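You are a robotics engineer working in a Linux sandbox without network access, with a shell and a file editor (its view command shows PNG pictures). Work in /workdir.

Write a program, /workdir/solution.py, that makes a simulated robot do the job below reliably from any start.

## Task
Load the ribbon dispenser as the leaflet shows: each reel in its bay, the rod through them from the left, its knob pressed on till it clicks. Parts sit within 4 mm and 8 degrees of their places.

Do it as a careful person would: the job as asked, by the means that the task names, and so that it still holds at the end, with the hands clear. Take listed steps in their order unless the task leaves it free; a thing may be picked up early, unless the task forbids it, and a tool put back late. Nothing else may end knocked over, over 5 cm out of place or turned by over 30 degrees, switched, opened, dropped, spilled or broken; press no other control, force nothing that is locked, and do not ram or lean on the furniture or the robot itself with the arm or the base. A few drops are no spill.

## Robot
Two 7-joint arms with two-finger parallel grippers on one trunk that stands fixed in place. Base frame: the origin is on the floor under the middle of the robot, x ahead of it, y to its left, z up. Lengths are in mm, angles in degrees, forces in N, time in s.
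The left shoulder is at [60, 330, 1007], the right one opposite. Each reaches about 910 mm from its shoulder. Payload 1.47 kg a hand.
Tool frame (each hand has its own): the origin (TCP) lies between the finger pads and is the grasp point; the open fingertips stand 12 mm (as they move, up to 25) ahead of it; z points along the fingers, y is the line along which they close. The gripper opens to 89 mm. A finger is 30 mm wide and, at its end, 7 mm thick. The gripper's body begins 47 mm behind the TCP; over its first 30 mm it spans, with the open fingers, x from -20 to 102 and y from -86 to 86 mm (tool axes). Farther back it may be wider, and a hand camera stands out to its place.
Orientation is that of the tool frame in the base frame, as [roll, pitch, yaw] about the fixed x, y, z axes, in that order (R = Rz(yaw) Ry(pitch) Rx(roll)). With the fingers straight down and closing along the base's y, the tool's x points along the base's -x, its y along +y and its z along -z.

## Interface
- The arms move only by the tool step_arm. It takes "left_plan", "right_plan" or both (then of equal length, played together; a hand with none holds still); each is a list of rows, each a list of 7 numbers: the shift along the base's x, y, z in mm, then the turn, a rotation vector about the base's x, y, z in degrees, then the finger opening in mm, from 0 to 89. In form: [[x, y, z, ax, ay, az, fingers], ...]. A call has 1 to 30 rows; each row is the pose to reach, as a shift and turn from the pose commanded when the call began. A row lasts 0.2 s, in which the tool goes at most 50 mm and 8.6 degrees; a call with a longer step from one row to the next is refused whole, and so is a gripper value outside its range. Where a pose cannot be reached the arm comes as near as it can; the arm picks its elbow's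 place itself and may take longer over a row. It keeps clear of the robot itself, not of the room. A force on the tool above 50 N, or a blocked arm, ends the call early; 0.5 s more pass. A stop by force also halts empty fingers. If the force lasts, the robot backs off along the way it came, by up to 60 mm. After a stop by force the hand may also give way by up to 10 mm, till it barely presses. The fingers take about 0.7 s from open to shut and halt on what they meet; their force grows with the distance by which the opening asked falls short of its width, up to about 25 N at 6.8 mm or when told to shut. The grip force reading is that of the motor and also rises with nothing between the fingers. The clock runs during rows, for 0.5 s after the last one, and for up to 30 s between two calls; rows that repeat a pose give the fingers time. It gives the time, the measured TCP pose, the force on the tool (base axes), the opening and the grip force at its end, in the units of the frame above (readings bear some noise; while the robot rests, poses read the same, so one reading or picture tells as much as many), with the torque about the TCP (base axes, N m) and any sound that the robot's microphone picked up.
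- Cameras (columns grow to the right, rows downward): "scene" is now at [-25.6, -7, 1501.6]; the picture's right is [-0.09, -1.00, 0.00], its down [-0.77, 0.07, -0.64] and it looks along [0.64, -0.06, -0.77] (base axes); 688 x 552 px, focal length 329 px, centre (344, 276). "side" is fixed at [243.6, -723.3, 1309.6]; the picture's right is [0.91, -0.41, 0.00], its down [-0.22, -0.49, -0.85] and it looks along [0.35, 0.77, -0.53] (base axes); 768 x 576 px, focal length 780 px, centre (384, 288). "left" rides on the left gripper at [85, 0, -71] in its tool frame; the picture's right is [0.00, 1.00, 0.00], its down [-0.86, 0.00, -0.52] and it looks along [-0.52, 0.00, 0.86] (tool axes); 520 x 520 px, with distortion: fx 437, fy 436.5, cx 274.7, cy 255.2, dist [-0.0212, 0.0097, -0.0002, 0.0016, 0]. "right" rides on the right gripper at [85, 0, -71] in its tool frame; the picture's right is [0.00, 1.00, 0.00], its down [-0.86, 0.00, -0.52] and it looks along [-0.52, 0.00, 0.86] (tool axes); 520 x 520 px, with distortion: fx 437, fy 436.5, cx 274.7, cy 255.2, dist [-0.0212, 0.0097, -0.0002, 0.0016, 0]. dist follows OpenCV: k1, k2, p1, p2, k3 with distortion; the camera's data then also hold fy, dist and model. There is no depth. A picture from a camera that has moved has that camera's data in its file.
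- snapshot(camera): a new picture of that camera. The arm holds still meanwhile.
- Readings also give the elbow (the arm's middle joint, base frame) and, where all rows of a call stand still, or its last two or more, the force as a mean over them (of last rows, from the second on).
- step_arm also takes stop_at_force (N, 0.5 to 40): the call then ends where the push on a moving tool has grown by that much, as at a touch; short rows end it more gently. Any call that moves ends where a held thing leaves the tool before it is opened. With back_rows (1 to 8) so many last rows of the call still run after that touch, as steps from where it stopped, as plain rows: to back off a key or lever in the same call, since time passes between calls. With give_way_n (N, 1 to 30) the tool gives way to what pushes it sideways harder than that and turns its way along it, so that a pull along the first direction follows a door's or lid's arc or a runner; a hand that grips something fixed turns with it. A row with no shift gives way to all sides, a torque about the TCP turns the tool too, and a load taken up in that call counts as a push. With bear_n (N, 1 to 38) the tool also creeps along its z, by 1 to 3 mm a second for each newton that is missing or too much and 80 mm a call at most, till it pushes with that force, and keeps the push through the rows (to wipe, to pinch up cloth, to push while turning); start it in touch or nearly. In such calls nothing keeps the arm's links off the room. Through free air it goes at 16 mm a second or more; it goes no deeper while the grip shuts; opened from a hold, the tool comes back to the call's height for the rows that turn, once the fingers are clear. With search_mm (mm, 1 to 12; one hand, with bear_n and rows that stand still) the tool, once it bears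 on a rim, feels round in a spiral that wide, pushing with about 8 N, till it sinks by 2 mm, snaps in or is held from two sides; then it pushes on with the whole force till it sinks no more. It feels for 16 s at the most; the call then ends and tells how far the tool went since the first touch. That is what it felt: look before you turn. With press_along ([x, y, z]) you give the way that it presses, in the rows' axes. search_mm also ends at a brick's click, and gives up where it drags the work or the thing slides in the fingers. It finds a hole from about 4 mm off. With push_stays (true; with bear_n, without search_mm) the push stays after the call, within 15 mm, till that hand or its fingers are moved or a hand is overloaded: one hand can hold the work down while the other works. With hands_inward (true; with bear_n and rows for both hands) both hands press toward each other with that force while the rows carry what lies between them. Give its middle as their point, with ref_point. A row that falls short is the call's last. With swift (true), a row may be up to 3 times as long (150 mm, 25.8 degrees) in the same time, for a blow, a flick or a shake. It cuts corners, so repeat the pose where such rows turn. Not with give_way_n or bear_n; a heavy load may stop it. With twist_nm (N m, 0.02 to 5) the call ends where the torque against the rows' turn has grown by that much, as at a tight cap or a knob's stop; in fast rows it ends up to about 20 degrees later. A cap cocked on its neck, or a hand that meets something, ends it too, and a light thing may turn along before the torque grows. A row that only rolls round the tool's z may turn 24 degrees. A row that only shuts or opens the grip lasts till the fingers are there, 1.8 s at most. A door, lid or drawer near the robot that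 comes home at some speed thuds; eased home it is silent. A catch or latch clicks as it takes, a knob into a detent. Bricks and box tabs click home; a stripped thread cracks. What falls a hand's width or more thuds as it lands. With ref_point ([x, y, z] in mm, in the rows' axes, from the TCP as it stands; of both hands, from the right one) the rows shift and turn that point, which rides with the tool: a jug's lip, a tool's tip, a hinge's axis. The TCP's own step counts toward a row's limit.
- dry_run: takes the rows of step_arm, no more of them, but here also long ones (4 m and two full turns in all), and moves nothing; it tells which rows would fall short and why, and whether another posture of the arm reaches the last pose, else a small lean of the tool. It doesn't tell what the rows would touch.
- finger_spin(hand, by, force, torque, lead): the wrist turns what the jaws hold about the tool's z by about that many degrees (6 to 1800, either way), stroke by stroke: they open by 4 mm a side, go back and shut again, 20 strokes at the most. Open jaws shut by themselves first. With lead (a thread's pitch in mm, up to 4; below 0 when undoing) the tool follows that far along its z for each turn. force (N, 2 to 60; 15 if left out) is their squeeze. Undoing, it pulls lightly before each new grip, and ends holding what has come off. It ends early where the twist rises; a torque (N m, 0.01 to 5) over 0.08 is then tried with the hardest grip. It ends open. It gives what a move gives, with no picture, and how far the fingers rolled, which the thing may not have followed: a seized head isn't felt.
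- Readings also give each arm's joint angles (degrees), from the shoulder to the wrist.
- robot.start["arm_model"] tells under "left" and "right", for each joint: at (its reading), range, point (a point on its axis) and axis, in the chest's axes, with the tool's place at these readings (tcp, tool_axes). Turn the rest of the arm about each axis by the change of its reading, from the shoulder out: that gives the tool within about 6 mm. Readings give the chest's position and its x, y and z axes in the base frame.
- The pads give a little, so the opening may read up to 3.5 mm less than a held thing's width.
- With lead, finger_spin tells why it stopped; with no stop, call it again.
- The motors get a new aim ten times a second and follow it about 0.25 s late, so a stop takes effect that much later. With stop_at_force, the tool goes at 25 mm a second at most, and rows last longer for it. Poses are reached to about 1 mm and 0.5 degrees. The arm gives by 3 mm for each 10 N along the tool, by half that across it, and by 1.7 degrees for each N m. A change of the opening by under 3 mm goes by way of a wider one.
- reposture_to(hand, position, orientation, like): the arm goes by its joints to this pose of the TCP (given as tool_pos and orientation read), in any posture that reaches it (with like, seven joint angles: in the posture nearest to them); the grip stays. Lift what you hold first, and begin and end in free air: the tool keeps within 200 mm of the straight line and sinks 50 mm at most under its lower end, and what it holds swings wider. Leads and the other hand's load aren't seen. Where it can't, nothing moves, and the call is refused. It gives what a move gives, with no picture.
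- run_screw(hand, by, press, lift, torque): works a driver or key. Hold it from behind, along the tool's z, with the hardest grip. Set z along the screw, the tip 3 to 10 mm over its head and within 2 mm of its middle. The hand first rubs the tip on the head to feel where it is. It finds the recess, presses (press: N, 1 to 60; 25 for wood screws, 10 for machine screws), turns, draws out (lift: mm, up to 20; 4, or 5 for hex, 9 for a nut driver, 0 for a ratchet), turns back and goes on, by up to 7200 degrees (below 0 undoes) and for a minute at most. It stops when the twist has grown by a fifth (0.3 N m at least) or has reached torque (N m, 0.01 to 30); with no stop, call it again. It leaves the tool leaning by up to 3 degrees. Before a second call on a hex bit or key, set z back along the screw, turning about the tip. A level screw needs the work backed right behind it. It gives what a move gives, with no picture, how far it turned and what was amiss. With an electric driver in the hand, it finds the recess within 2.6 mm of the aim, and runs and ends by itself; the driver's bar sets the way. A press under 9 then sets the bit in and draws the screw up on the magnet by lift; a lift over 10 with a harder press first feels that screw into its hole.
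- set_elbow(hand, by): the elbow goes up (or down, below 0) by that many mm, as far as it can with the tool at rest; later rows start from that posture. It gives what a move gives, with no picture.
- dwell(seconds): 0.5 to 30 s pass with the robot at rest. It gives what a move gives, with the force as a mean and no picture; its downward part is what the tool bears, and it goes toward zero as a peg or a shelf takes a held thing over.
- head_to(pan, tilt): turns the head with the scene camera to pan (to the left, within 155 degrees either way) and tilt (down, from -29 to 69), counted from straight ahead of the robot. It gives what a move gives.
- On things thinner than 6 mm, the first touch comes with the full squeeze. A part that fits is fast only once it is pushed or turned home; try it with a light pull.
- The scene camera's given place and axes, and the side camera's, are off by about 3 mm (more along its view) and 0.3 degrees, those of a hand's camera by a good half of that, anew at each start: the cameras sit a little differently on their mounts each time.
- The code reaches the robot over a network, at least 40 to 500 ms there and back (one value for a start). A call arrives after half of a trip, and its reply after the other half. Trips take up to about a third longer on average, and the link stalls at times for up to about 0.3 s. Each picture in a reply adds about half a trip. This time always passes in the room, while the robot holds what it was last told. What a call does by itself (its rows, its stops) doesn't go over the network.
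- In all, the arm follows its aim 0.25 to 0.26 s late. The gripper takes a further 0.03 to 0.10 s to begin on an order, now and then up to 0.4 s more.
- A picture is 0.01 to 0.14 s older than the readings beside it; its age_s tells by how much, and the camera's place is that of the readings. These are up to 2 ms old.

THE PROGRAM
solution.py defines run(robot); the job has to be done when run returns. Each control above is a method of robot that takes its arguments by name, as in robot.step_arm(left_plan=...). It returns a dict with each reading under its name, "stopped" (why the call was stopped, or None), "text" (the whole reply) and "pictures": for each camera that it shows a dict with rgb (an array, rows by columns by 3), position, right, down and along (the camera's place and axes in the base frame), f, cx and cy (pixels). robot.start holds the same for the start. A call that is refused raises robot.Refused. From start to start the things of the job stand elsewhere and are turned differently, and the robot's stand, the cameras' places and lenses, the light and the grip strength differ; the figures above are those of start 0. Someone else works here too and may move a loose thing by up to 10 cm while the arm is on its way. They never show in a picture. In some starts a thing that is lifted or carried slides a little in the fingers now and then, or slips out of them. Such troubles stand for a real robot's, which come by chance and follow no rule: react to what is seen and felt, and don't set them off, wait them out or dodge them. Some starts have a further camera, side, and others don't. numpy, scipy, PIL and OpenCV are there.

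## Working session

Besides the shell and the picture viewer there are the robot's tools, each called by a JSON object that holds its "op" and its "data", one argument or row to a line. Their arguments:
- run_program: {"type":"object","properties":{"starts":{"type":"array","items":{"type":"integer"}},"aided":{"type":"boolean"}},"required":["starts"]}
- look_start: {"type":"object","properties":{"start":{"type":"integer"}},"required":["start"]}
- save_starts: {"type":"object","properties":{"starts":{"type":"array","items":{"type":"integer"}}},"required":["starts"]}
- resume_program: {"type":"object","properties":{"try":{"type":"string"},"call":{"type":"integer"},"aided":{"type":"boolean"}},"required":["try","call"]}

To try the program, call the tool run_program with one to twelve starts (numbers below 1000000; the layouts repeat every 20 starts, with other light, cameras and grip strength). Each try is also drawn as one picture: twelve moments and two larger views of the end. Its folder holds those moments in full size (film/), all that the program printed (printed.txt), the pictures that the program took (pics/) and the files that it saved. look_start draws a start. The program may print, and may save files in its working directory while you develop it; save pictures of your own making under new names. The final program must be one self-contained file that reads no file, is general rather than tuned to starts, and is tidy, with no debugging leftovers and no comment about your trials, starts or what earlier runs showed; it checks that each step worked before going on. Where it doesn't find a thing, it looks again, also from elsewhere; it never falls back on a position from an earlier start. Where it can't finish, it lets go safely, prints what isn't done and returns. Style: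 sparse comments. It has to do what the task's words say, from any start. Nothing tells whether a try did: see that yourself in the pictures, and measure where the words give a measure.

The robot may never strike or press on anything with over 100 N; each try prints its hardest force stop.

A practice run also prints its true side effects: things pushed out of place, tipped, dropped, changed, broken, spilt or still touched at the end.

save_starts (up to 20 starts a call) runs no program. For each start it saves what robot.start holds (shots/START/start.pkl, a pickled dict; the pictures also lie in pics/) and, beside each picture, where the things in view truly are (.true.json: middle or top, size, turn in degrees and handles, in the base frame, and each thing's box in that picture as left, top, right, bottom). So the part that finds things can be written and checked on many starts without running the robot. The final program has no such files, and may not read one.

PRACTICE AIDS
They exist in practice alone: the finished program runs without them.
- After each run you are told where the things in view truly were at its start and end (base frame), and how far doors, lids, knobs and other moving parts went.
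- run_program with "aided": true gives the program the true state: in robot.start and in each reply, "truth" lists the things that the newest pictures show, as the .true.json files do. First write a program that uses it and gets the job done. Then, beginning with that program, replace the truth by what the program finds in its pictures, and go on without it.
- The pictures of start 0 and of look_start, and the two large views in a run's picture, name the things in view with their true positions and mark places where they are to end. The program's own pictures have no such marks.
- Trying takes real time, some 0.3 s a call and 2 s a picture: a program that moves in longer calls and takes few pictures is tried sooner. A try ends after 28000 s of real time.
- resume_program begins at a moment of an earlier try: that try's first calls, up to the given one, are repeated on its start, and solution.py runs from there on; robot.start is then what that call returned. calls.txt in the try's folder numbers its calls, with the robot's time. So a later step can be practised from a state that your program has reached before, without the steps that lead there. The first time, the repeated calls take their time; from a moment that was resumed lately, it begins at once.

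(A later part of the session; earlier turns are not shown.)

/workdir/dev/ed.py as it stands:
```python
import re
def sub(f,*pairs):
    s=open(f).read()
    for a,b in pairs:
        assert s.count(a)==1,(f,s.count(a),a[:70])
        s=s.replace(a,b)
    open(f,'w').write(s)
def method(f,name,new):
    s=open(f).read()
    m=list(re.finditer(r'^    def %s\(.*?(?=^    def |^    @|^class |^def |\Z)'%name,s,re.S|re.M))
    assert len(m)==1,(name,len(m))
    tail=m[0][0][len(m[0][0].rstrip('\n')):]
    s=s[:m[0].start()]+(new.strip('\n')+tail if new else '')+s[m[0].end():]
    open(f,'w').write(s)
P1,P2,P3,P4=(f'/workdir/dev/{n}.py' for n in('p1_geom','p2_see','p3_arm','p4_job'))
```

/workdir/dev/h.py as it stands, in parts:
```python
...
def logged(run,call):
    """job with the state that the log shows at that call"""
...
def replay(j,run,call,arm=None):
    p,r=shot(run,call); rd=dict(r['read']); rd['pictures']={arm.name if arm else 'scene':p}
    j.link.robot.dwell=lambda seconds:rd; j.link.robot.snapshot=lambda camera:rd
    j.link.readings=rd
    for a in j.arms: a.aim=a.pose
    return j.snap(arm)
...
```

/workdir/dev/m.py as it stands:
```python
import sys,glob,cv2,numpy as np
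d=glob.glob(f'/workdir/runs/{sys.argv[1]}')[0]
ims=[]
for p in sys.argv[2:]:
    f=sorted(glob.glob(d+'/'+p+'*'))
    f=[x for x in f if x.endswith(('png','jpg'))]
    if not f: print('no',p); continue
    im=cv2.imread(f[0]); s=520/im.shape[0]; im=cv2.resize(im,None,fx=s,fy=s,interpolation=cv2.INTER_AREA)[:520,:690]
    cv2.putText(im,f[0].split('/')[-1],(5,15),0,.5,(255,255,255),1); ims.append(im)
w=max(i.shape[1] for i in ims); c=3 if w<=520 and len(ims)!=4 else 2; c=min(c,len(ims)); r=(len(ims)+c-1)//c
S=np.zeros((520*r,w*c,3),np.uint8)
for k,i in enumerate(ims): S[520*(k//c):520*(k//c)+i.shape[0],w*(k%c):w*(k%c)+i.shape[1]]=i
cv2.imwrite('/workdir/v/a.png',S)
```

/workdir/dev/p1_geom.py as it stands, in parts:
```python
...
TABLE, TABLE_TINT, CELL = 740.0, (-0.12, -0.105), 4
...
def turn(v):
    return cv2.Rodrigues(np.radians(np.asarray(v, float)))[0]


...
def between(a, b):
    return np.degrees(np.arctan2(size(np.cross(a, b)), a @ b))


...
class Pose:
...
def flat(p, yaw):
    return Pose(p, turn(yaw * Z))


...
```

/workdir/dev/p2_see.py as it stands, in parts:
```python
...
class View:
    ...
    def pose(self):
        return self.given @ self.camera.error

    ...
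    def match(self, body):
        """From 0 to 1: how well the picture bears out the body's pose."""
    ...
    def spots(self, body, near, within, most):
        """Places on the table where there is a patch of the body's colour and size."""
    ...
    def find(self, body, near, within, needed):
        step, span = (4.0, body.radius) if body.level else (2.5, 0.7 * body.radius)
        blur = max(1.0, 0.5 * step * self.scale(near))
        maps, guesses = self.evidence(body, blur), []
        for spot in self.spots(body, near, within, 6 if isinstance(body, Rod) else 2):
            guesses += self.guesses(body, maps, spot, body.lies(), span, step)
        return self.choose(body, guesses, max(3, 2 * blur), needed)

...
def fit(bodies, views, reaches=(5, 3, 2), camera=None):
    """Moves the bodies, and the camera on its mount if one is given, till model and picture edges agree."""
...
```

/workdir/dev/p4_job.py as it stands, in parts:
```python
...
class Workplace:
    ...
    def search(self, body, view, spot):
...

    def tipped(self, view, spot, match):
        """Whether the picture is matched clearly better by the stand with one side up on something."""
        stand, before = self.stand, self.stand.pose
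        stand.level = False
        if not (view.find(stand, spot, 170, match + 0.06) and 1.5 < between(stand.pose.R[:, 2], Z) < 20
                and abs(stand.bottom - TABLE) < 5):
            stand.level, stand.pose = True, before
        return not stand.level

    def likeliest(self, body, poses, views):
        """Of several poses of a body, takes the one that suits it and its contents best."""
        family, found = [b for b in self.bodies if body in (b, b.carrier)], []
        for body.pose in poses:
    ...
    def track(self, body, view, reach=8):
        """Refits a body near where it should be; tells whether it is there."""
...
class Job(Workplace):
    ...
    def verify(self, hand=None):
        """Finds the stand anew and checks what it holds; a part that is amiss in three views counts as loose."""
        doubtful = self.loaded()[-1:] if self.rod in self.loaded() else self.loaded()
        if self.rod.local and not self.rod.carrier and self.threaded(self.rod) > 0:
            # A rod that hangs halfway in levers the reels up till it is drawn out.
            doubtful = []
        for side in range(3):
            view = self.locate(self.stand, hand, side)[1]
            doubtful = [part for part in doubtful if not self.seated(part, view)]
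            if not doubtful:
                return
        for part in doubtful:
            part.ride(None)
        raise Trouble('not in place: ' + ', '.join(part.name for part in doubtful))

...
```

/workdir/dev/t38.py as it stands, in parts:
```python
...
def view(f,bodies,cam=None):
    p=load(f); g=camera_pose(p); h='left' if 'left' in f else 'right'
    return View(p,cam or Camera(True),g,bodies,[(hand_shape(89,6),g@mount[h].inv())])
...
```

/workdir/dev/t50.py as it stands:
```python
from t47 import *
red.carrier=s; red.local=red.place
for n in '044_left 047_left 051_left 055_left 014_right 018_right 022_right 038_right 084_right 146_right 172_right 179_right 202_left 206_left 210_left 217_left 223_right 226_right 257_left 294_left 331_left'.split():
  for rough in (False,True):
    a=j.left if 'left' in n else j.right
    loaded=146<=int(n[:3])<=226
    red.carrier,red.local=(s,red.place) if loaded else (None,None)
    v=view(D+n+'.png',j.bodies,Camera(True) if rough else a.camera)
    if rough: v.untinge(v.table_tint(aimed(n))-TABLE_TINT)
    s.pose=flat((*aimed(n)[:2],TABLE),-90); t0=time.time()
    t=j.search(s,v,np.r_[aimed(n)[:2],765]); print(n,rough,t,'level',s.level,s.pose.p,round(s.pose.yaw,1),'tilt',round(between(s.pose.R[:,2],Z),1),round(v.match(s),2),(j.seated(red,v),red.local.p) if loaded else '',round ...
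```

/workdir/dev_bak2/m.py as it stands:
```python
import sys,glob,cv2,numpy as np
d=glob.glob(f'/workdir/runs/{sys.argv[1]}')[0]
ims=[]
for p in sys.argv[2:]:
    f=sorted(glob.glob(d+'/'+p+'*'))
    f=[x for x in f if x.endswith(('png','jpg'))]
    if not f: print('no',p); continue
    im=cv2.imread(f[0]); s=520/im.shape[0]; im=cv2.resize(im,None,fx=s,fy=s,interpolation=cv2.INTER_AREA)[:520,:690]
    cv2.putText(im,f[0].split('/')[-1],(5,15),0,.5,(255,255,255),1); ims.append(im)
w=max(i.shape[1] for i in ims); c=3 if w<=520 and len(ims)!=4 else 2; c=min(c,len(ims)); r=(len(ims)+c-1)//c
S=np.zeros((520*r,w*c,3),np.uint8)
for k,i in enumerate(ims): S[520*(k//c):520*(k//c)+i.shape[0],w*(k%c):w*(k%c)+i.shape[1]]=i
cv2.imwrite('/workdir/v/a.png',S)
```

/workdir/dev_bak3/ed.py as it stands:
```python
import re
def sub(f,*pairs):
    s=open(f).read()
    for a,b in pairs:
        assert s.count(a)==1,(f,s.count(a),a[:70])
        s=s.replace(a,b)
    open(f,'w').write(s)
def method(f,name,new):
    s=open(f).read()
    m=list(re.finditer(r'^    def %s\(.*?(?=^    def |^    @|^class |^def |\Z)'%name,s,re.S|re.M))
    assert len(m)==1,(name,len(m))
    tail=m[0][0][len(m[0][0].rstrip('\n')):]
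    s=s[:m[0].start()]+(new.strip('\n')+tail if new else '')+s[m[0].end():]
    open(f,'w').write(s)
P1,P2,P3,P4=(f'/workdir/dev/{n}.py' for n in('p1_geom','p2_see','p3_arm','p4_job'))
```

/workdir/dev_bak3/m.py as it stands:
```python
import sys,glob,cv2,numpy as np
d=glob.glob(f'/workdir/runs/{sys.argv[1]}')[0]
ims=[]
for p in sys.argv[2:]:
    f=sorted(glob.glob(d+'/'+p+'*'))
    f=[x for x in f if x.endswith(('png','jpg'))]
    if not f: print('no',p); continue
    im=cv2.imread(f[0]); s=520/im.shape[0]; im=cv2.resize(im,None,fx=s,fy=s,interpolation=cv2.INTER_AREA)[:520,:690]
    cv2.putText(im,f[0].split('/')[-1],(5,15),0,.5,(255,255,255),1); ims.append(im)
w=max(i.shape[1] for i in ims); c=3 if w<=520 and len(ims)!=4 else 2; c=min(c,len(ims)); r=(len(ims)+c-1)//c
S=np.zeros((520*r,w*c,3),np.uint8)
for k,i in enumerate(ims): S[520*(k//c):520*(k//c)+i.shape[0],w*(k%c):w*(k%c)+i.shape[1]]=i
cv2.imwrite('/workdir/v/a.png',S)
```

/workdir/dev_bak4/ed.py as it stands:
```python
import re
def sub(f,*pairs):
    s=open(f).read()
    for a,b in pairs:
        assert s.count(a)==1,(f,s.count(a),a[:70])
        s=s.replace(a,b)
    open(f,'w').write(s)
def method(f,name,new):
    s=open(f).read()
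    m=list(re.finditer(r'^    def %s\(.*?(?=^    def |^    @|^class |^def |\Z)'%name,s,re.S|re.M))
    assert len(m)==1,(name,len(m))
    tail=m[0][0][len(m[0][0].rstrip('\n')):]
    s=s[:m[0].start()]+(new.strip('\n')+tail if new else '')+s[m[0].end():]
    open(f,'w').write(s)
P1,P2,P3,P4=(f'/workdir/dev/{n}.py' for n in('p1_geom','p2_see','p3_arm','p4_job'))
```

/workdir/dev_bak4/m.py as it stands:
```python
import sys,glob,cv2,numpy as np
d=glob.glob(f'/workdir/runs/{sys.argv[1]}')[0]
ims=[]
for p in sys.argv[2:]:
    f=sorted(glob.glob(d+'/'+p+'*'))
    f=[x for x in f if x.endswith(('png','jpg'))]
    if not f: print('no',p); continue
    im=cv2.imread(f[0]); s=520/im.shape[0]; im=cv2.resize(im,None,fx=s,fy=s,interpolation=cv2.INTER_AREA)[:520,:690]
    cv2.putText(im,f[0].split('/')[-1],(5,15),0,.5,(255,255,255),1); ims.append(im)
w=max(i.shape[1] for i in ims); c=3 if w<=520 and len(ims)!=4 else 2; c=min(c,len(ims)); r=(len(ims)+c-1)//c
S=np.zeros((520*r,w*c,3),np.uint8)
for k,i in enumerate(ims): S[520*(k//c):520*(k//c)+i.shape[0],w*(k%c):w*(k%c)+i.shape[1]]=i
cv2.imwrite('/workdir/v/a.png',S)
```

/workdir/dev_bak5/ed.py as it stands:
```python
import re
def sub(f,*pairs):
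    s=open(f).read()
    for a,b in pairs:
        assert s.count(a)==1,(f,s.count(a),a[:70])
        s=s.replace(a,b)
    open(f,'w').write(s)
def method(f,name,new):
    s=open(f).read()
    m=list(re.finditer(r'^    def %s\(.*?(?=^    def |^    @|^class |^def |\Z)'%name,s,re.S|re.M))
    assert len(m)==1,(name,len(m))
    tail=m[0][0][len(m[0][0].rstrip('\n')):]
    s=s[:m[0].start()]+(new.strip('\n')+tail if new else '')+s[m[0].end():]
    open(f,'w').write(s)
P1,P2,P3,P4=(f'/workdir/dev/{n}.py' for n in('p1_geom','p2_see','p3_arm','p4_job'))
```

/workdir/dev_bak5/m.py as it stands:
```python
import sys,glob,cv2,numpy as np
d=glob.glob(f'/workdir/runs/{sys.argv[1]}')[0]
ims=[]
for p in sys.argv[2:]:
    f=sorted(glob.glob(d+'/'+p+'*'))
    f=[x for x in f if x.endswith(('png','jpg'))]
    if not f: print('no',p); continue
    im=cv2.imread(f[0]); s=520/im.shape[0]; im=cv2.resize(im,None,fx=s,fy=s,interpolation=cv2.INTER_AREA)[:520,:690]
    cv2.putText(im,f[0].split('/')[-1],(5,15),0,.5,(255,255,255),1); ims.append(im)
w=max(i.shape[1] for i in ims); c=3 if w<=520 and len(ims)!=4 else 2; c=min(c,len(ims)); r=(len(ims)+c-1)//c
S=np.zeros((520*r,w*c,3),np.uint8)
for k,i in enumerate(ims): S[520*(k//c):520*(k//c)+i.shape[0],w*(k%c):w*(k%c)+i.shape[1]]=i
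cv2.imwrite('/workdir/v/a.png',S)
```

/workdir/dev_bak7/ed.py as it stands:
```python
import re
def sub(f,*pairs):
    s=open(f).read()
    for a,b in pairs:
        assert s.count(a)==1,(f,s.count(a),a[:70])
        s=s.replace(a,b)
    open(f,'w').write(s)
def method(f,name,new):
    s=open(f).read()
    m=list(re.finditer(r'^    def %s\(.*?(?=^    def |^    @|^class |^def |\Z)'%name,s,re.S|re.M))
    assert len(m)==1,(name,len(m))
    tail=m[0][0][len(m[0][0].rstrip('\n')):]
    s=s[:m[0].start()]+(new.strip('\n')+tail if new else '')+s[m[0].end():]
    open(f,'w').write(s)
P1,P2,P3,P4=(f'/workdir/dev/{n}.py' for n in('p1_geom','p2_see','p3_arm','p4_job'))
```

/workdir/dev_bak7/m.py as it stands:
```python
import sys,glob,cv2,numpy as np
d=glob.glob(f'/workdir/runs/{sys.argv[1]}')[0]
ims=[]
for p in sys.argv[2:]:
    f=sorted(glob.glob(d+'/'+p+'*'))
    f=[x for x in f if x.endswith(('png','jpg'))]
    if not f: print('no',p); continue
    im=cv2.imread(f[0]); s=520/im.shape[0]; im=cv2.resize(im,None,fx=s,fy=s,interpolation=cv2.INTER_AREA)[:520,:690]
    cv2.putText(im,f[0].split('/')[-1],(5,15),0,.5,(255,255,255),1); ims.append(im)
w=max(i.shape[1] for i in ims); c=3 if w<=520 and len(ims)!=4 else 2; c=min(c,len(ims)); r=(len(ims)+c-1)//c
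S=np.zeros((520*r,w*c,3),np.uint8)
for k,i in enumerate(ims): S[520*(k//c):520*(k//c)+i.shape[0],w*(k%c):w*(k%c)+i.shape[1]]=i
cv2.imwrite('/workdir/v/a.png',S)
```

{"op": "run_program", "data": {
  "starts": [7013,2,7],
  "aided": true
}}

```text
start 7013: the program ran to its end; ended at 1522 s after 669 calls; force stops 0; side effects: dispenser rod on the floor; picture: runs/046_start7013/film.png
truly, at the start (base frame, mm): ribbon dispenser stand middle [621.0, -88.0, 774.0], turned -155.0 degrees; satin ribbon reel middle [645.0, -273.0, 777.0], turned -173.0 degrees; satin ribbon reel middle [577.0, -282.0, 777.0], turned -173.0 degrees; satin ribbon reel middle [702.0, -266.0, 777.0], turned -173.0 degrees; dispenser rod middle [603.0, 193.0, 766.0], turned -66.0 degrees; rod knob middle [650.0, 140.0, 764.0], turned 79.0 degrees; rod rest middle [630.0, 185.0, 753.0], turned -98.0 degrees; spool cradle middle [634.0, -274.0, 752.0], turned 7.0 degrees
truly, at the end (base frame, mm): ribbon dispenser stand middle [611.0, -10.0, 774.0], turned -90.0 degrees; satin ribbon reel middle [611.0, 24.0, 788.0], turned -180.0 degrees; satin ribbon reel middle [612.0, -6.0, 788.0], turned 0.0 degrees; satin ribbon reel middle [612.0, -41.0, 788.0], turned 0.0 degrees; dispenser rod middle [263.0, 440.0, 8.0], turned -144.0 degrees; rod knob middle [650.0, 141.0, 764.0], turned -8.0 degrees; letter peg middle [470.0, 480.0, 767.0], turned -90.0 degrees; letter peg middle [525.0, 480.0, 767.0], turned -90.0 degrees; letter rack middle [525.0, 480.0, 750.0], turned -90.0 degrees; letter peg middle [580.0, 480.0, 767.0], turned -90.0 degrees; peg holder middle [525.0, 665.0, 758.0], turned -90.0 degrees; spool cradle middle [634.0, -275.0, 752.0], turned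 7.0 degrees; stamp handle middle [625.0, 665.0, 790.0], turned -90.0 degrees
While setting the stand: the stand slipped out of the fingers.
While setting the stand: the stand is not where it was.
While setting the stand: the stand slipped out of the fingers.
While loading the red reel: the red reel slipped out of the fingers.
tip to [619.42  24.87 740.  ] True
While loading the pink reel: tipped for practice.
While threading the rod: the rod slipped out of the fingers.
While threading the rod: the fingers met something at the rod.
While threading the rod: the fingers met something at the rod.
While threading the rod: the fingers met something at the rod.
While threading the rod: the fingers met something at the rod.
While threading the rod: the rod is not where it was.
While threading the rod: the rod slipped out of the fingers.
While threading the rod: the rod was not found.
While threading the rod: the rod was not found.
While threading the rod: the rod was not found.
Stopped, since the rod was not found. Not done: threading the rod, pressing the knob on.

start 2: the program ran to its end; ended at 1255 s after 564 calls; force stops 0; side effects: none; picture: runs/046_start2/film.png
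truly, at the start (base frame, mm): ribbon dispenser stand middle [617.0, 5.0, 774.0], turned -74.0 degrees; satin ribbon reel middle [596.0, -266.0, 777.0], turned 157.0 degrees; satin ribbon reel middle [533.0, -239.0, 777.0], turned 157.0 degrees; satin ribbon reel middle [648.0, -289.0, 777.0], turned 157.0 degrees; dispenser rod middle [555.0, 210.0, 766.0], turned -67.0 degrees; rod knob middle [600.0, 156.0, 764.0], turned 78.0 degrees; rod rest middle [582.0, 201.0, 753.0], turned -100.0 degrees; letter peg middle [475.0, 480.0, 767.0], turned -90.0 degrees; letter peg middle [420.0, 480.0, 767.0], turned -90.0 degrees; letter peg middle [530.0, 480.0, 767.0], turned -90.0 degrees; letter rack middle [475.0, 480.0, 750.0], turned -90.0 degrees
truly, at the end (base frame, mm): ribbon dispenser stand middle [599.0, 45.0, 778.0], turned -90.0 degrees; satin ribbon reel middle [517.0, -88.0, 767.0], turned 109.0 degrees; satin ribbon reel middle [599.0, 48.0, 793.0], turned 133.0 degrees; satin ribbon reel middle [648.0, -289.0, 777.0], turned -114.0 degrees; dispenser rod middle [555.0, 210.0, 766.0], turned 170.0 degrees; rod knob middle [600.0, 156.0, 764.0], turned 172.0 degrees; letter peg middle [420.0, 480.0, 767.0], turned -90.0 degrees; letter peg middle [475.0, 480.0, 767.0], turned -90.0 degrees; letter rack middle [475.0, 480.0, 750.0], turned -90.0 degrees; letter peg middle [530.0, 480.0, 767.0], turned -90.0 degrees; peg holder middle [475.0, 665.0, 758.0], turned -90.0 degrees; spool cradle middle [585.0, -261.0, 752.0], turned -23.0 degrees; stamp handle middle [575.0, 665.0, 790.0], turned -90.0 degrees; handle rest middle [575.0, 665.0, 749.0], turned -90.0 degrees; rod rest middle [582.0, 201.0, 753.0], turned -100.0 degrees
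tip to [613.76  45.13 740.  ] True
While setting the stand: the stand is not flat in its working place.
tip to [598.29  45.74 740.  ] True
While loading the pink reel: tipped for practice.
While loading the purple reel: not in place: red reel, pink reel.
While loading the red reel: the stand is not where it was.
While loading the red reel: the stand is not where it was.
While loading the red reel: the red reel met something over its bay.
While loading the red reel: the red reel met something over its bay.
While loading the red reel: the stand is not where it was.
While loading the red reel: the stand is not where it was.
While loading the red reel: the stand is not where it was.
While loading the red reel: the red reel met something over its bay.
While loading the red reel: the stand is not where it was.
While loading the red reel: the stand is not where it was.
Stopped, since the stand is not where it was. Not done: loading the red reel, loading the pink reel, loading the purple reel, threading the rod, pressing the knob on.

start 7: the program ran to its end; ended at 732 s after 393 calls; force stops 0; side effects: none; picture: runs/046_start7/film.png
truly, at the start (base frame, mm): ribbon dispenser stand middle [550.0, -21.0, 774.0], turned -172.0 degrees; satin ribbon reel middle [550.0, -319.0, 777.0], turned -179.0 degrees; satin ribbon reel middle [481.0, -321.0, 777.0], turned -179.0 degrees; satin ribbon reel middle [607.0, -318.0, 777.0], turned -179.0 degrees; dispenser rod middle [488.0, 196.0, 766.0], turned -73.0 degrees; rod knob middle [528.0, 138.0, 764.0], turned 71.0 degrees; rod rest middle [514.0, 184.0, 753.0], turned -106.0 degrees; spool cradle middle [538.0, -320.0, 752.0], turned 1.0 degrees; letter peg middle [425.0, 430.0, 767.0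], turned -90.0 degrees; letter peg middle [480.0, 430.0, 767.0], turned -90.0 degrees; letter peg middle [370.0, 430.0, 767.0], turned -90.0 degrees; letter rack middle [425.0, 430.0, 750.0], turned -90.0 degrees; leaflet middle [744.0, -95.0, 873.0], turned -90.0 degrees
truly, at the end (base frame, mm): ribbon dispenser stand middle [538.0, -37.0, 774.0], turned -90.0 degrees; satin ribbon reel middle [538.0, -3.0, 789.0], turned -180.0 degrees; satin ribbon reel middle [538.0, -33.0, 789.0], turned -180.0 degrees; satin ribbon reel middle [538.0, -68.0, 789.0], turned -180.0 degrees; dispenser rod middle [538.0, -34.0, 791.0], turned -180.0 degrees; rod knob middle [538.0, -105.0, 791.0], turned 0.0 degrees; letter peg middle [370.0, 430.0, 767.0], turned -90.0 degrees; letter peg middle [425.0, 430.0, 767.0], turned -90.0 degrees; letter rack middle [425.0, 430.0, 750.0], turned -90.0 degrees; letter peg middle [480.0, 430.0, 767.0], turned -90.0 degrees; peg holder middle [425.0, 615.0, 758.0], turned -90.0 degrees; stamp handle middle [525.0, 615.0, 790.0], turned -90.0 degrees; spool cradle middle [538.0, -319.0, 752.0], turned 1.0 degrees; handle rest middle [525.0, 615.0, 749.0], turned -90.0 degrees; rod rest middle [514.0, 184.0, 753.0], turned -106.0 degrees
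tip to [537.2   25.66 740.  ] True
While setting the stand: the stand is not flat in its working place.
tip to [536.05  21.31 740.  ] True
While loading the pink reel: tipped for practice.
The dispenser is loaded.
```

```bash
cd /workdir; grep -v '^  ' runs/046_start2/log.txt | cut -c1-170 | awk '/tipped for practice/{f=1} f' | head -16; echo; grep -n "TROUBLE" runs/046_start2/log.txt | head -3;  grep align runs/046_start7013/log.txt | head -5; awk '/TROUBLE tipped/{f=1} f' runs/046_start2/log.txt | grep snapshot | head -4; ls runs/046_start2 | grep '^o' | sed -n 20,60p | tr '\n' ' '
```

```text
TROUBLE tipped for practice
track stand [599.6   45.66 740.  ] yaw -90.43 pitch -0.00 match [0.37]  ([599.0, 44.0, 778.0], -90.0, 4)
track red reel [598.38  76.99 795.97] yaw -90.10 pitch -3.61 match [0.64] ('local', array([-31.32,  -1.46,  55.97]), array([57.18,  0.33, -3.6 ])) ([599.0, 77.0, 795.0], 
verify 3.6 red reel [598.38  76.99 795.97] yaw -90.10 pitch -3.61 match [0.64] ('local', array([-31.32,  -1.46,  55.97]), array([57.18,  0.33, -3.6 ])) ([599.0, 77.0, 795
track pink reel [598.09  46.96 794.12] yaw -89.85 pitch -3.79 match [0.64] ('local', array([-1.29, -1.53, 54.12]), array([57.17,  0.58, -3.79])) ([598.0, 47.0, 793.0], 12
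verify 3.8 pink reel [598.09  46.96 794.12] yaw -89.85 pitch -3.79 match [0.64] ('local', array([-1.29, -1.53, 54.12]), array([57.17,  0.58, -3.79])) ([598.0, 47.0, 793.0
track stand [599.79  45.75 740.  ] yaw -89.38 pitch -0.00 match [0.33]  ([599.0, 44.0, 778.0], -90.0, 4)
track red reel [598.74  77.6  795.38] yaw -89.96 pitch -3.68 match [0.61] ('local', array([-31.86,  -0.7 ,  55.38]), array([57.17, -0.57, -3.68])) ([599.0, 77.0, 795.0], 
verify 3.7 red reel [598.74  77.6  795.38] yaw -89.96 pitch -3.68 match [0.61] ('local', array([-31.86,  -0.7 ,  55.38]), array([57.17, -0.57, -3.68])) ([599.0, 77.0, 795
track pink reel [598.84  47.02 794.12] yaw -90.03 pitch -3.78 match [0.65] ('local', array([-1.28, -0.93, 54.12]), array([57.17, -0.64, -3.78])) ([598.0, 47.0, 793.0], 12
verify 3.8 pink reel [598.84  47.02 794.12] yaw -90.03 pitch -3.78 match [0.65] ('local', array([-1.28, -0.93, 54.12]), array([57.17, -0.64, -3.78])) ([598.0, 47.0, 793.0
track stand [599.36  41.46 740.  ] yaw -90.36 pitch 0.00 match [0.39]  ([599.0, 44.0, 778.0], -90.0, 4)
track red reel [598.56  77.12 795.72] yaw -90.11 pitch -3.24 match [0.65] ('local', array([-35.65,  -1.01,  55.72]), array([57.2 ,  0.24, -3.24])) ([599.0, 77.0, 795.0], 
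verify 3.2 red reel [598.56  77.12 795.72] yaw -90.11 pitch -3.24 match [0.65] ('local', array([-35.65,  -1.01,  55.72]), array([57.2 ,  0.24, -3.24])) ([599.0, 77.0, 795
track pink reel [598.66  46.55 792.95] yaw -90.10 pitch -3.23 match [0.69] ('local', array([-5.08, -0.73, 52.95]), array([57.2 ,  0.25, -3.23])) ([598.0, 47.0, 793.0], 12
verify 3.2 pink reel [598.66  46.55 792.95] yaw -90.10 pitch -3.23 match [0.69] ('local', array([-5.08, -0.73, 52.95]), array([57.2 ,  0.25, -3.23])) ([598.0, 47.0, 793.0

59:TROUBLE the stand is not flat in its working place
223:TROUBLE tipped for practice
249:TROUBLE not in place: red reel, pink reel
align 0.471823711624875 [ -4.73 -11.33   0.  ] [11.34  3.73 -2.91]
align 0.6757283062522381 [-0.78 -0.35  0.  ] [11.51  4.04 -3.15]
align 0.6760766568886448 [0.39 0.17 0.  ] [11.34  3.73 -2.91]
align 0.644378354927408 [-0.97 -0.51 -0.  ] [11.51  4.04 -3.15]
align 0.6701426847411683 [ 1.69 -0.17 -1.  ] [11.68  3.73 -2.91]
  191 None snapshot left {'taken': ''} cpu 32
  194 None snapshot left {'taken': ''} cpu 33
  198 None snapshot left {'taken': ''} cpu 35
  204 None snapshot left {'taken': ''} cpu 36
o054_018_search_stand.jpg o057_019_track_stand.jpg o057_020_search_stand.jpg o060_021_track_stand.jpg o060_022_search_stand.jpg o063_023_track_stand.jpg o063_024_search_stand.jpg o067_room.png o071_025_track_stand.jpg o085_026_track_stand.jpg o088_027_track_stand.jpg o091_028_track_stand.jpg o091_029_calibrate_stand.jpg o091_030_calibrate_stand.jpg o095_031_track_stand.jpg o095_room.png o097_032_track_stand.jpg o097_room.png o100_033_search_red.jpg o100_034_search_pink.jpg o100_035_search_purple.jpg o104_036_track_red.jpg o104_037_pick_red.jpg o104_038_pick_red.jpg o113_039_track_red.jpg o113_040_track_stand.jpg o117_041_track_red.jpg o117_042_track_stand.jpg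 o130_043_track_stand.jpg o130_044_track_red.jpg o130_045_verify_red.jpg o133_046_track_stand.jpg o133_room.png o136_047_track_pink.jpg o136_048_track_purple.jpg o140_049_track_pink.jpg o140_050_pick_pink.jpg o140_051_pick_pink.jpg o149_052_track_pink.jpg o149_053_track_stand.jpg o153_054_track_pink.jpg 
```

```bash
cd /workdir/dev; cat > t52.py <<'E'
from h import *
run='046_start2'
j=logged(run,186); s=j.stand
for r in j.reels[:2]: r.carrier=s; r.local=r.place
for call in (191,194,198):
    v=replay(j,run,call,j.left); s.level=True; s.pose=flat((599,45,TABLE),-90); j.track(s,v); m=v.match(s); p=s.pose
    s.level=False; fit([s],[v],(8,5,2)); print(call,'level',round(m,2),'free track',round(v.match(s),2),s.pose.p,round(between(s.pose.R[:,2],Z),1),round(s.bottom,1))
    s.pose=p; r=v.find(s,p.p+25*Z,170,0.2); print('   find',r,round(v.match(s),2),s.pose.p,round(between(s.pose.R[:,2],Z),1),round(s.bottom,1),v.spots(s,p.p+25*Z,170,2))
    s.level=True; s.pose=p; print('   search',j.search(s,v,p.p+25*Z),s.level)
E
python t52.py; sed -n '/def spots/,/def evidence/p' p2_see.py | head -5
```

```text
191 level 0.37 free track 0.51 [598.5  46.6 744. ] 3.9 739.2
   find True 0.3 [599.3  32.8 739.6] 1.4 737.9 [array([587.5,  96.7, 765. ]), array([589.7,   2.6, 765. ])]
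   search True True
194 level 0.29 free track 0.44 [601.9  46.8 742.6] 5.9 734.8
   find True 0.3 [602.1  27.7 740.4] 5.5 735.9 [array([606.1,   4.7, 765. ])]
   search False True
198 level 0.4 free track 0.52 [598.8  46.  744. ] 3.5 739.7
   find True 0.51 [598.8  45.9 744. ] 3.5 739.7 [array([596. ,  45.7, 765. ])]
   search True False
    def spots(self, body, near, within, most):
        """Places on the table where there is a patch of the body's colour and size."""
        family = [b for b in self.bodies if body in (b, b.carrier)]
        like, r = np.max([self.colour(b.tint) for b in family], 0), body.radius * self.scale(near)
        patch = cv2.GaussianBlur(like, (0, 0), 0.6 * r) - cv2.GaussianBlur(like, (0, 0), 1.5 * r)
```

```bash
cd /workdir/dev; python - <<'E'
from ed import *
method(P4,'tipped','''
    def tipped(self, view, spot, match):
        """Whether the picture is matched clearly better by the stand with one side up on something."""
        stand, before = self.stand, self.stand.pose
        stand.level = False
        self.likeliest(stand, [before @ Pose(4 * Z, turn(4 * axis)) for axis in (X, Y, -X, -Y)], [view])
        view.find(stand, spot, 170, view.match(stand) + 0.02)
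        if not (view.match(stand) > match + 0.06 and 1.5 < between(stand.pose.R[:, 2], Z) < 20
                and abs(stand.bottom - TABLE) < 5):
            stand.level, stand.pose = True, before
        return not stand.level
''')
sub(P2,('(4.0, body.radius) if body.level else','(4.0, 52) if isinstance(body, Stand) else'))
sub(P4,('''            if not doubtful:
''','''            if not doubtful or not self.stand.level:
'''))
E
python t52.py | grep search; python t50.py | cut -c1-60 | awk '{print $1,$2,$3,$5}' | tr '\n' ';'; cd ..; echo; awk '/TROUBLE the rod slipped/{f=1} f' runs/046_start7013/log.txt | grep -v '^  \|^align\|verify\|reel\|stand' | cut -c1-150 | head -60
```

```text
   search True False
   search True False
   search True False
right [-1.18 1.33 0.29;left [ 0.58 -1.48;044_left False True True;044_left True True True;047_left False True True;047_left True True True;051_left False True True;051_left True True True;055_left False True True;055_left True True True;014_right False True True;014_right True True True;018_right False True True;018_right True True True;022_right False True True;022_right True True True;038_right False True True;038_right True True True;084_right False True True;084_right True True True;146_right False True True;146_right True True True;172_right False True True;172_right True True True;179_right False True True;179_right True True True;202_left False True False;202_left True True False;206_left False True False;206_left True True False;210_left False True False;210_left True True False;217_left False True False;217_left True True False;223_right False True False;223_right True True False;226_right False True False;226_right True True False;257_left False True False;257_left True True False;294_left False True False;294_left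 True True False;331_left False True False;331_left True True False;
TROUBLE the rod slipped out of the fingers
track rod [618.21 204.68 782.08] yaw -98.60 pitch 12.67 match [0.36]  ([622.0, 146.0, 755.0], 171.0, 94)
search rod [628.19 211.31 756.39] yaw -92.92 pitch -4.96 match [0.67]  ([622.0, 146.0, 755.0], 171.0, 94)
track knob [652.52 140.59 761.74] yaw 82.33 pitch -0.07 match [0.6]  ([650.0, 141.0, 764.0], -11.0, 90)
track rod [625.81 209.25 759.86] yaw -93.49 pitch -3.98 match [0.65]  ([622.0, 146.0, 755.0], 171.0, 94)
pick rod [625.82 208.7  760.93] yaw -93.46 pitch -3.57 match [0.63 0.67]  ([622.0, 146.0, 755.0], 171.0, 94)
TROUBLE the fingers met something at the rod
track rod [627.56 210.67 756.93] yaw -93.09 pitch -4.79 match [0.63]  ([622.0, 146.0, 755.0], 171.0, 94)
track knob [651.83 140.34 762.04] yaw 81.63 pitch 0.27 match [0.6]  ([650.0, 141.0, 764.0], -8.0, 90)
track rod [625.86 209.34 759.5 ] yaw -93.41 pitch -3.56 match [0.65]  ([622.0, 146.0, 755.0], 171.0, 94)
pick rod [626.02 209.3  759.74] yaw -93.48 pitch -3.26 match [0.62 0.6 ]  ([622.0, 146.0, 755.0], 171.0, 94)
TROUBLE the fingers met something at the rod
track rod [627.85 210.54 757.83] yaw -93.69 pitch -4.08 match [0.63]  ([623.0, 147.0, 755.0], 171.0, 94)
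track knob [651.61 140.7  762.22] yaw 81.78 pitch 0.20 match [0.61]  ([650.0, 141.0, 764.0], -8.0, 90)
track rod [626.77 209.3  760.33] yaw -93.79 pitch -3.75 match [0.64]  ([623.0, 147.0, 755.0], 171.0, 94)
pick rod [626.77 209.22 760.38] yaw -93.80 pitch -3.65 match [0.64 0.63]  ([623.0, 147.0, 755.0], 171.0, 94)
TROUBLE the fingers met something at the rod
track rod [626.09 210.64 758.05] yaw -93.06 pitch -4.16 match [0.63]  ([621.0, 147.0, 755.0], 170.0, 94)
track knob [651.46 140.7  762.7 ] yaw 81.80 pitch 0.47 match [0.61]  ([650.0, 141.0, 764.0], -8.0, 90)
track rod [625.31 208.43 757.12] yaw -93.21 pitch -3.36 match [0.64]  ([621.0, 147.0, 755.0], 170.0, 94)
pick rod [625.37 209.74 759.84] yaw -93.20 pitch -3.81 match [0.64 0.63]  ([621.0, 147.0, 755.0], 170.0, 94)
TROUBLE the fingers met something at the rod
track rod [625.82 209.86 759.52] yaw -93.35 pitch -3.40 match [0.65]  ([621.0, 147.0, 755.0], 170.0, 94)
track knob [652.43 140.8  761.51] yaw 81.39 pitch 0.05 match [0.6]  ([650.0, 141.0, 764.0], -8.0, 90)
track rod [626.58 205.86 710.76] yaw -92.98 pitch -11.31 match [0.]  ([621.0, 147.0, 755.0], 170.0, 94)
TROUBLE the rod is not where it was
track rod [626.37 211.04 757.04] yaw -92.88 pitch -4.59 match [0.64]  ([621.0, 147.0, 755.0], 170.0, 94)
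track knob [651.85 140.82 761.63] yaw 81.56 pitch 0.22 match [0.61]  ([650.0, 141.0, 764.0], -8.0, 90)
track rod [625.28 209.65 759.99] yaw -93.25 pitch -4.67 match [0.65]  ([621.0, 147.0, 755.0], 170.0, 94)
pick rod [625.26 209.57 759.86] yaw -93.23 pitch -3.80 match [0.67 0.64]  ([621.0, 147.0, 755.0], 170.0, 94)
weight [-0.04 -0.03 -0.59]
track rod [626.61 208.02 803.  ] yaw -93.45 pitch -4.99 match [0.71] ('local', array([-2.7 ,  0.28, 17.4 ]), array([-57.08,  -0.28,  -4.91])) ([623.0,
track rod [564.51 328.37 753.48] yaw -87.61 pitch -5.18 match [0.35]  ([561.0, 264.0, 748.0], 71.0, 93)
search rod [560.14 328.64 749.91] yaw -87.76 pitch -4.01 match [0.59]  ([561.0, 264.0, 748.0], 71.0, 93)
track knob [651.85 140.82 761.63] yaw 81.56 pitch 0.22 match [0.]  ([650.0, 141.0, 764.0], -8.0, 90)
track rod [559.06 327.37 752.61] yaw -88.31 pitch -3.06 match [0.56]  ([561.0, 264.0, 748.0], 71.0, 93)
pick rod [559.06 327.17 752.88] yaw -88.30 pitch -2.75 match [0.56 0.58]  ([561.0, 264.0, 748.0], 71.0, 93)
weight [-0.19  0.14 -0.57]
TROUBLE the rod slipped out of the fingers
track rod [562.98 328.03 792.25] yaw -91.97 pitch 2.38 match [0.04]  ([263.0, 440.0, 8.0], -144.0, 93)
track rod [559.12 325.13 792.  ] yaw -88.78 pitch 0.00 match [0.]  ([263.0, 440.0, 8.0], -144.0, 93)
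track rod [562.43 325.58 793.24] yaw -90.61 pitch -0.02 match [0.1]  ([263.0, 440.0, 8.0], -144.0, 93)
track rod [559.12 325.13 792.  ] yaw -88.78 pitch 0.00 match [0.]  ([263.0, 440.0, 8.0], -144.0, 93)
track rod [556.78 325.06 791.11] yaw -84.91 pitch 0.31 match [0.02]  ([263.0, 440.0, 8.0], -144.0, 93)
track rod [560.08 327.65 792.42] yaw -88.12 pitch 1.09 match [0.04]  ([263.0, 440.0, 8.0], -144.0, 93)
track rod [559.12 325.13 792.  ] yaw -88.78 pitch 0.00 match [0.]  ([263.0, 440.0, 8.0], -144.0, 93)
track rod [559.12 325.13 792.  ] yaw -88.78 pitch 0.00 match [0.]  ([263.0, 440.0, 8.0], -144.0, 93)
track rod [560.78 323.9  793.35] yaw -89.01 pitch 0.13 match [0.03]  ([263.0, 440.0, 8.0], -144.0, 93)
track rod [559.12 325.13 792.  ] yaw -88.78 pitch 0.00 match [0.]  ([263.0, 440.0, 8.0], -144.0, 93)
TROUBLE the rod was not found
track rod [559.48 328.02 784.87] yaw -90.73 pitch 0.71 match [0.02]  ([263.0, 440.0, 8.0], -144.0, 93)
track rod [559.12 325.13 792.  ] yaw -88.78 pitch 0.00 match [0.]  ([263.0, 440.0, 8.0], -144.0, 93)
track rod [552.55 324.17 800.11] yaw -89.55 pitch -0.04 match [0.05]  ([263.0, 440.0, 8.0], -144.0, 93)
track rod [559.12 325.13 792.  ] yaw -88.78 pitch 0.00 match [0.]  ([263.0, 440.0, 8.0], -144.0, 93)
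track rod [558.58 325.29 786.12] yaw -89.52 pitch 4.46 match [0.08]  ([263.0, 440.0, 8.0], -144.0, 93)
track rod [559.12 325.13 792.  ] yaw -88.78 pitch 0.00 match [0.]  ([263.0, 440.0, 8.0], -144.0, 93)
search rod [726.49 131.98 773.94] yaw -90.07 pitch 0.04 match [0.42]  ([263.0, 440.0, 8.0], -144.0, 93)
track rod [727.97 130.84 777.41] yaw -90.03 pitch 0.15 match [0.15]  ([263.0, 440.0, 8.0], -144.0, 93)
search rod [753.46   8.04 743.56] yaw 91.64 pitch 3.32 match [0.44]  ([263.0, 440.0, 8.0], -144.0, 93)
track rod [753.46   8.04 743.56] yaw 91.64 pitch 3.32 match [0.]  ([263.0, 440.0, 8.0], -144.0, 93)
```

```bash
cd /workdir; L=runs/046_start7013/log.txt; n=$(grep -n "TROUBLE the rod slipped" $L | tail -1 | cut -d: -f1); sed -n "$((n-8)),$((n))p" $L | cut -c1-260; n=$(grep -n "TROUBLE the fingers met" $L | head -1 | cut -d: -f1); sed -n "$((n-5)),$((n))p" $L | cut -c1-260;  ls runs/046_start7013 | grep pick_rod | tr '\n' ' '; python dev/m.py 046_start7013 $(ls runs/046_start7013 | grep pick_rod | sed -n '3p;4p;13p;14p' | cut -c1-8)
```

```text
  479 1047.0 left n8 [ -0.    1.1 -31.4   0.    0.    0.   44. ] 4 -> [558.8, 337.6, 770.7] F [-0.2, 1.6, 0.5] gap 43.7 J [  3 122 -88]  
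  480 1048.0 left n2 [-0.  -1.  -0.6  0.  -0.1  0.1 44. ]  -> [558.9, 336.4, 771.0] F [-0.2, -0.3, 0.1] gap 43.7 J [  3 122 -88]  
  481 1049.0 left n2 [-0.1 -0.2 -0.8  0.  -0.   0.1 44. ]  -> [559.6, 336.5, 769.3] F [-0.4, -0.2, 0.2] gap 43.7 J [  3 122 -88]  
  482 1050.6 left n3 [0. 0. 0. 0. 0. 0. 0.]  -> [559.5, 336.5, 769.3] F [-0.07, -0.17, -0.11] gap 22.1 J [  3 122 -87]  
  483 1051.8 left n3 [ 0.  0. 10.  0.  0.  0.  0.]  -> [559.0, 336.6, 779.4] F [-0.23, -0.1, -0.2] gap 22.1 J [  3 122 -87]  
weight [-0.19  0.14 -0.57]
  485 1055.3 left n4 [-0.1 -0.5 38.8 -0.  -0.1 -0.2  0. ]  -> [558.8, 334.4, 818.1] F [-0.01, -0.16, -0.24] gap 0.2 J [  3 121 -88]  
  486 1056.9 left n3 [ 0.  0.  0.  0.  0.  0. 42.]  -> [558.8, 334.6, 818.1] F [0.01, 0.05, -0.17] gap 42.4 J [  3 121 -88]  {'heard': 'thud'}
TROUBLE the rod slipped out of the fingers
track rod [625.81 209.25 759.86] yaw -93.49 pitch -3.98 match [0.65]  ([622.0, 146.0, 755.0], 171.0, 94)
pick rod [625.82 208.7  760.93] yaw -93.46 pitch -3.57 match [0.63 0.67]  ([622.0, 146.0, 755.0], 171.0, 94)
  348 706.5 left n3 [ -2.4  -4.1 -10.5   0.    0.1  -0.5  44. ]  -> [626.1, 217.2, 811.5] F [0.16, 0.15, 0.04] gap 44.0 J [  3 101 -81]  
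  349 708.8 left n9 [  0.2  -1.  -32.6   0.    0.    0.   44. ] 4 -> [627.2, 215.2, 788.9] F [-0.2, 0.0, 0.0] gap 44.0 J [  3 101 -80] stopped in row 9 (left hand): the force on the tool changed by as much as was asked; the commanded pose now lies on the row's
  350 710.2 left n4 [-0.9  1.  38.  -0.  -0.3  0.  44. ]  -> [625.6, 217.0, 826.9] F [0.0, 0.0, 0.34] gap 44.0 J [  3 101 -81]  
TROUBLE the fingers met something at the rod
o322_114_pick_rod.jpg o322_115_pick_rod.jpg o347_128_pick_rod.jpg o347_129_pick_rod.jpg o367_141_pick_rod.jpg o367_142_pick_rod.jpg o387_154_pick_rod.jpg o387_155_pick_rod.jpg o408_167_pick_rod.jpg o408_168_pick_rod.jpg o448_191_pick_rod.jpg o448_192_pick_rod.jpg o477_199_pick_rod.jpg o477_200_pick_rod.jpg 
```

View /workdir/v/a.png

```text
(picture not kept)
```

```bash
cd /workdir/dev; md5sum ../solution.py; grep -n "def tipped" -A 12 p4_job.py; grep -n "def survey" -A 32 p4_job.py; grep -n "def places" -A 12 p4_job.py
```

```text
c1bd639e0e398cf8d1a8b8c150c6911e  ../solution.py
184:    def tipped(self, view, spot, match):
185-        """Whether the picture is matched clearly better by the stand with one side up on something."""
186-        stand, before = self.stand, self.stand.pose
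187-        stand.level = False
188-        self.likeliest(stand, [before @ Pose(4 * Z, turn(4 * axis)) for axis in (X, Y, -X, -Y)], [view])
189-        view.find(stand, spot, 170, view.match(stand) + 0.02)
190-        if not (view.match(stand) > match + 0.06 and 1.5 < between(stand.pose.R[:, 2], Z) < 20
191-                and abs(stand.bottom - TABLE) < 5):
192-            stand.level, stand.pose = True, before
193-        return not stand.level
194-
195-    def likeliest(self, body, poses, views):
196-        """Of several poses of a body, takes the one that suits it and its contents best."""
118:    def survey(self):
119-        """Pictures the table, and maps its edges and what is on it besides the stand."""
120-        for arm in self.arms:
121-            self.park(arm)
122-        view = self.overview = self.snap()
123-        if not all(arm.camera.rough for arm in self.arms):
124-            self.align(view)
125-        if self.stand.local:
126-            back = self.stand.pose.inv()
127-            free = view.sample(view.table(self.stand.pose.p), view.project(CELLS))
128-            free |= self.stand.shape.hides(back @ view.pose.p, back @ CELLS, 12)
129-            free = cv2.medianBlur(free.reshape(len(GRID[0]), -1).astype(np.uint8), 3)
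130-            inward = np.cumsum(free, 0)
131-            self.clutter = (free == 0) & (inward > 5)
132-            # The table's front face looks like 20 mm more of its top.
133-            self.distances = CELL * cv2.distanceTransform(np.pad(free & (inward > 5), 1), cv2.DIST_L2, 5)[1:-1, 1:-1]
134-            dev_image('room', self.distances)  #DEV
135-
136-    def align(self, view):
137-        """Shifts the head camera so that it shows the stand where the hand cameras found it."""
138-        stand, known = self.stand, self.stand.pose
139-        if stand.level and self.track(stand, view, 6) and view.match(stand) > 0.5 and stand.pose.near(known, 20, 3):
140-            self.head_shifts.append(view.camera.error.p + (known.p - stand.pose.p) @ view.given.R)
141-            view.camera.error = Pose(np.median(self.head_shifts, 0))
142-        dev_print('align', view.match(stand), known.p - stand.pose.p, view.camera.error.p)  #DEV
143-        stand.pose = known
144-
145-    def hints(self, body):
146-        """Where to look for a body: its last place, patches of its colour on the table, then all along it."""
147-        if body.local:
148-            yield body.pose.p[:2]
149-        around = lattice(*[range(-80, 81, 20)] * 2, [0])
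150-        for _ in range(2):
411:    def places(self, body, *arms):
412-        """Free places that these arms reach and where the part has not lain yet, the roomiest first."""
413-        space, stretch, places = self.space(CELLS), self.stretch(CELLS, arms), []
414-        worth = (4 * np.minimum(space, 55) - 3 * np.maximum(stretch - 700, 0) - 0.1 * stretch
415-                 - 0.08 * size(CELLS - body.pose.p) - 1000 * (space < 15))
416-        for _ in range(6):
417-            spot = CELLS[worth.argmax()]
418-            places += [flat(spot, yaw) for yaw in body.headings]
419-            worth[size(CELLS - spot) < 30] -= 1000
420-        return [place for place in places if not any(place.near(old, 25, 15) for old in body.laid)]
421-
422-    def lays(self, body, places, give, grip):
423-        """Tool poses that lay a part on its side, or up to give degrees off that for a more upright hand."""
```

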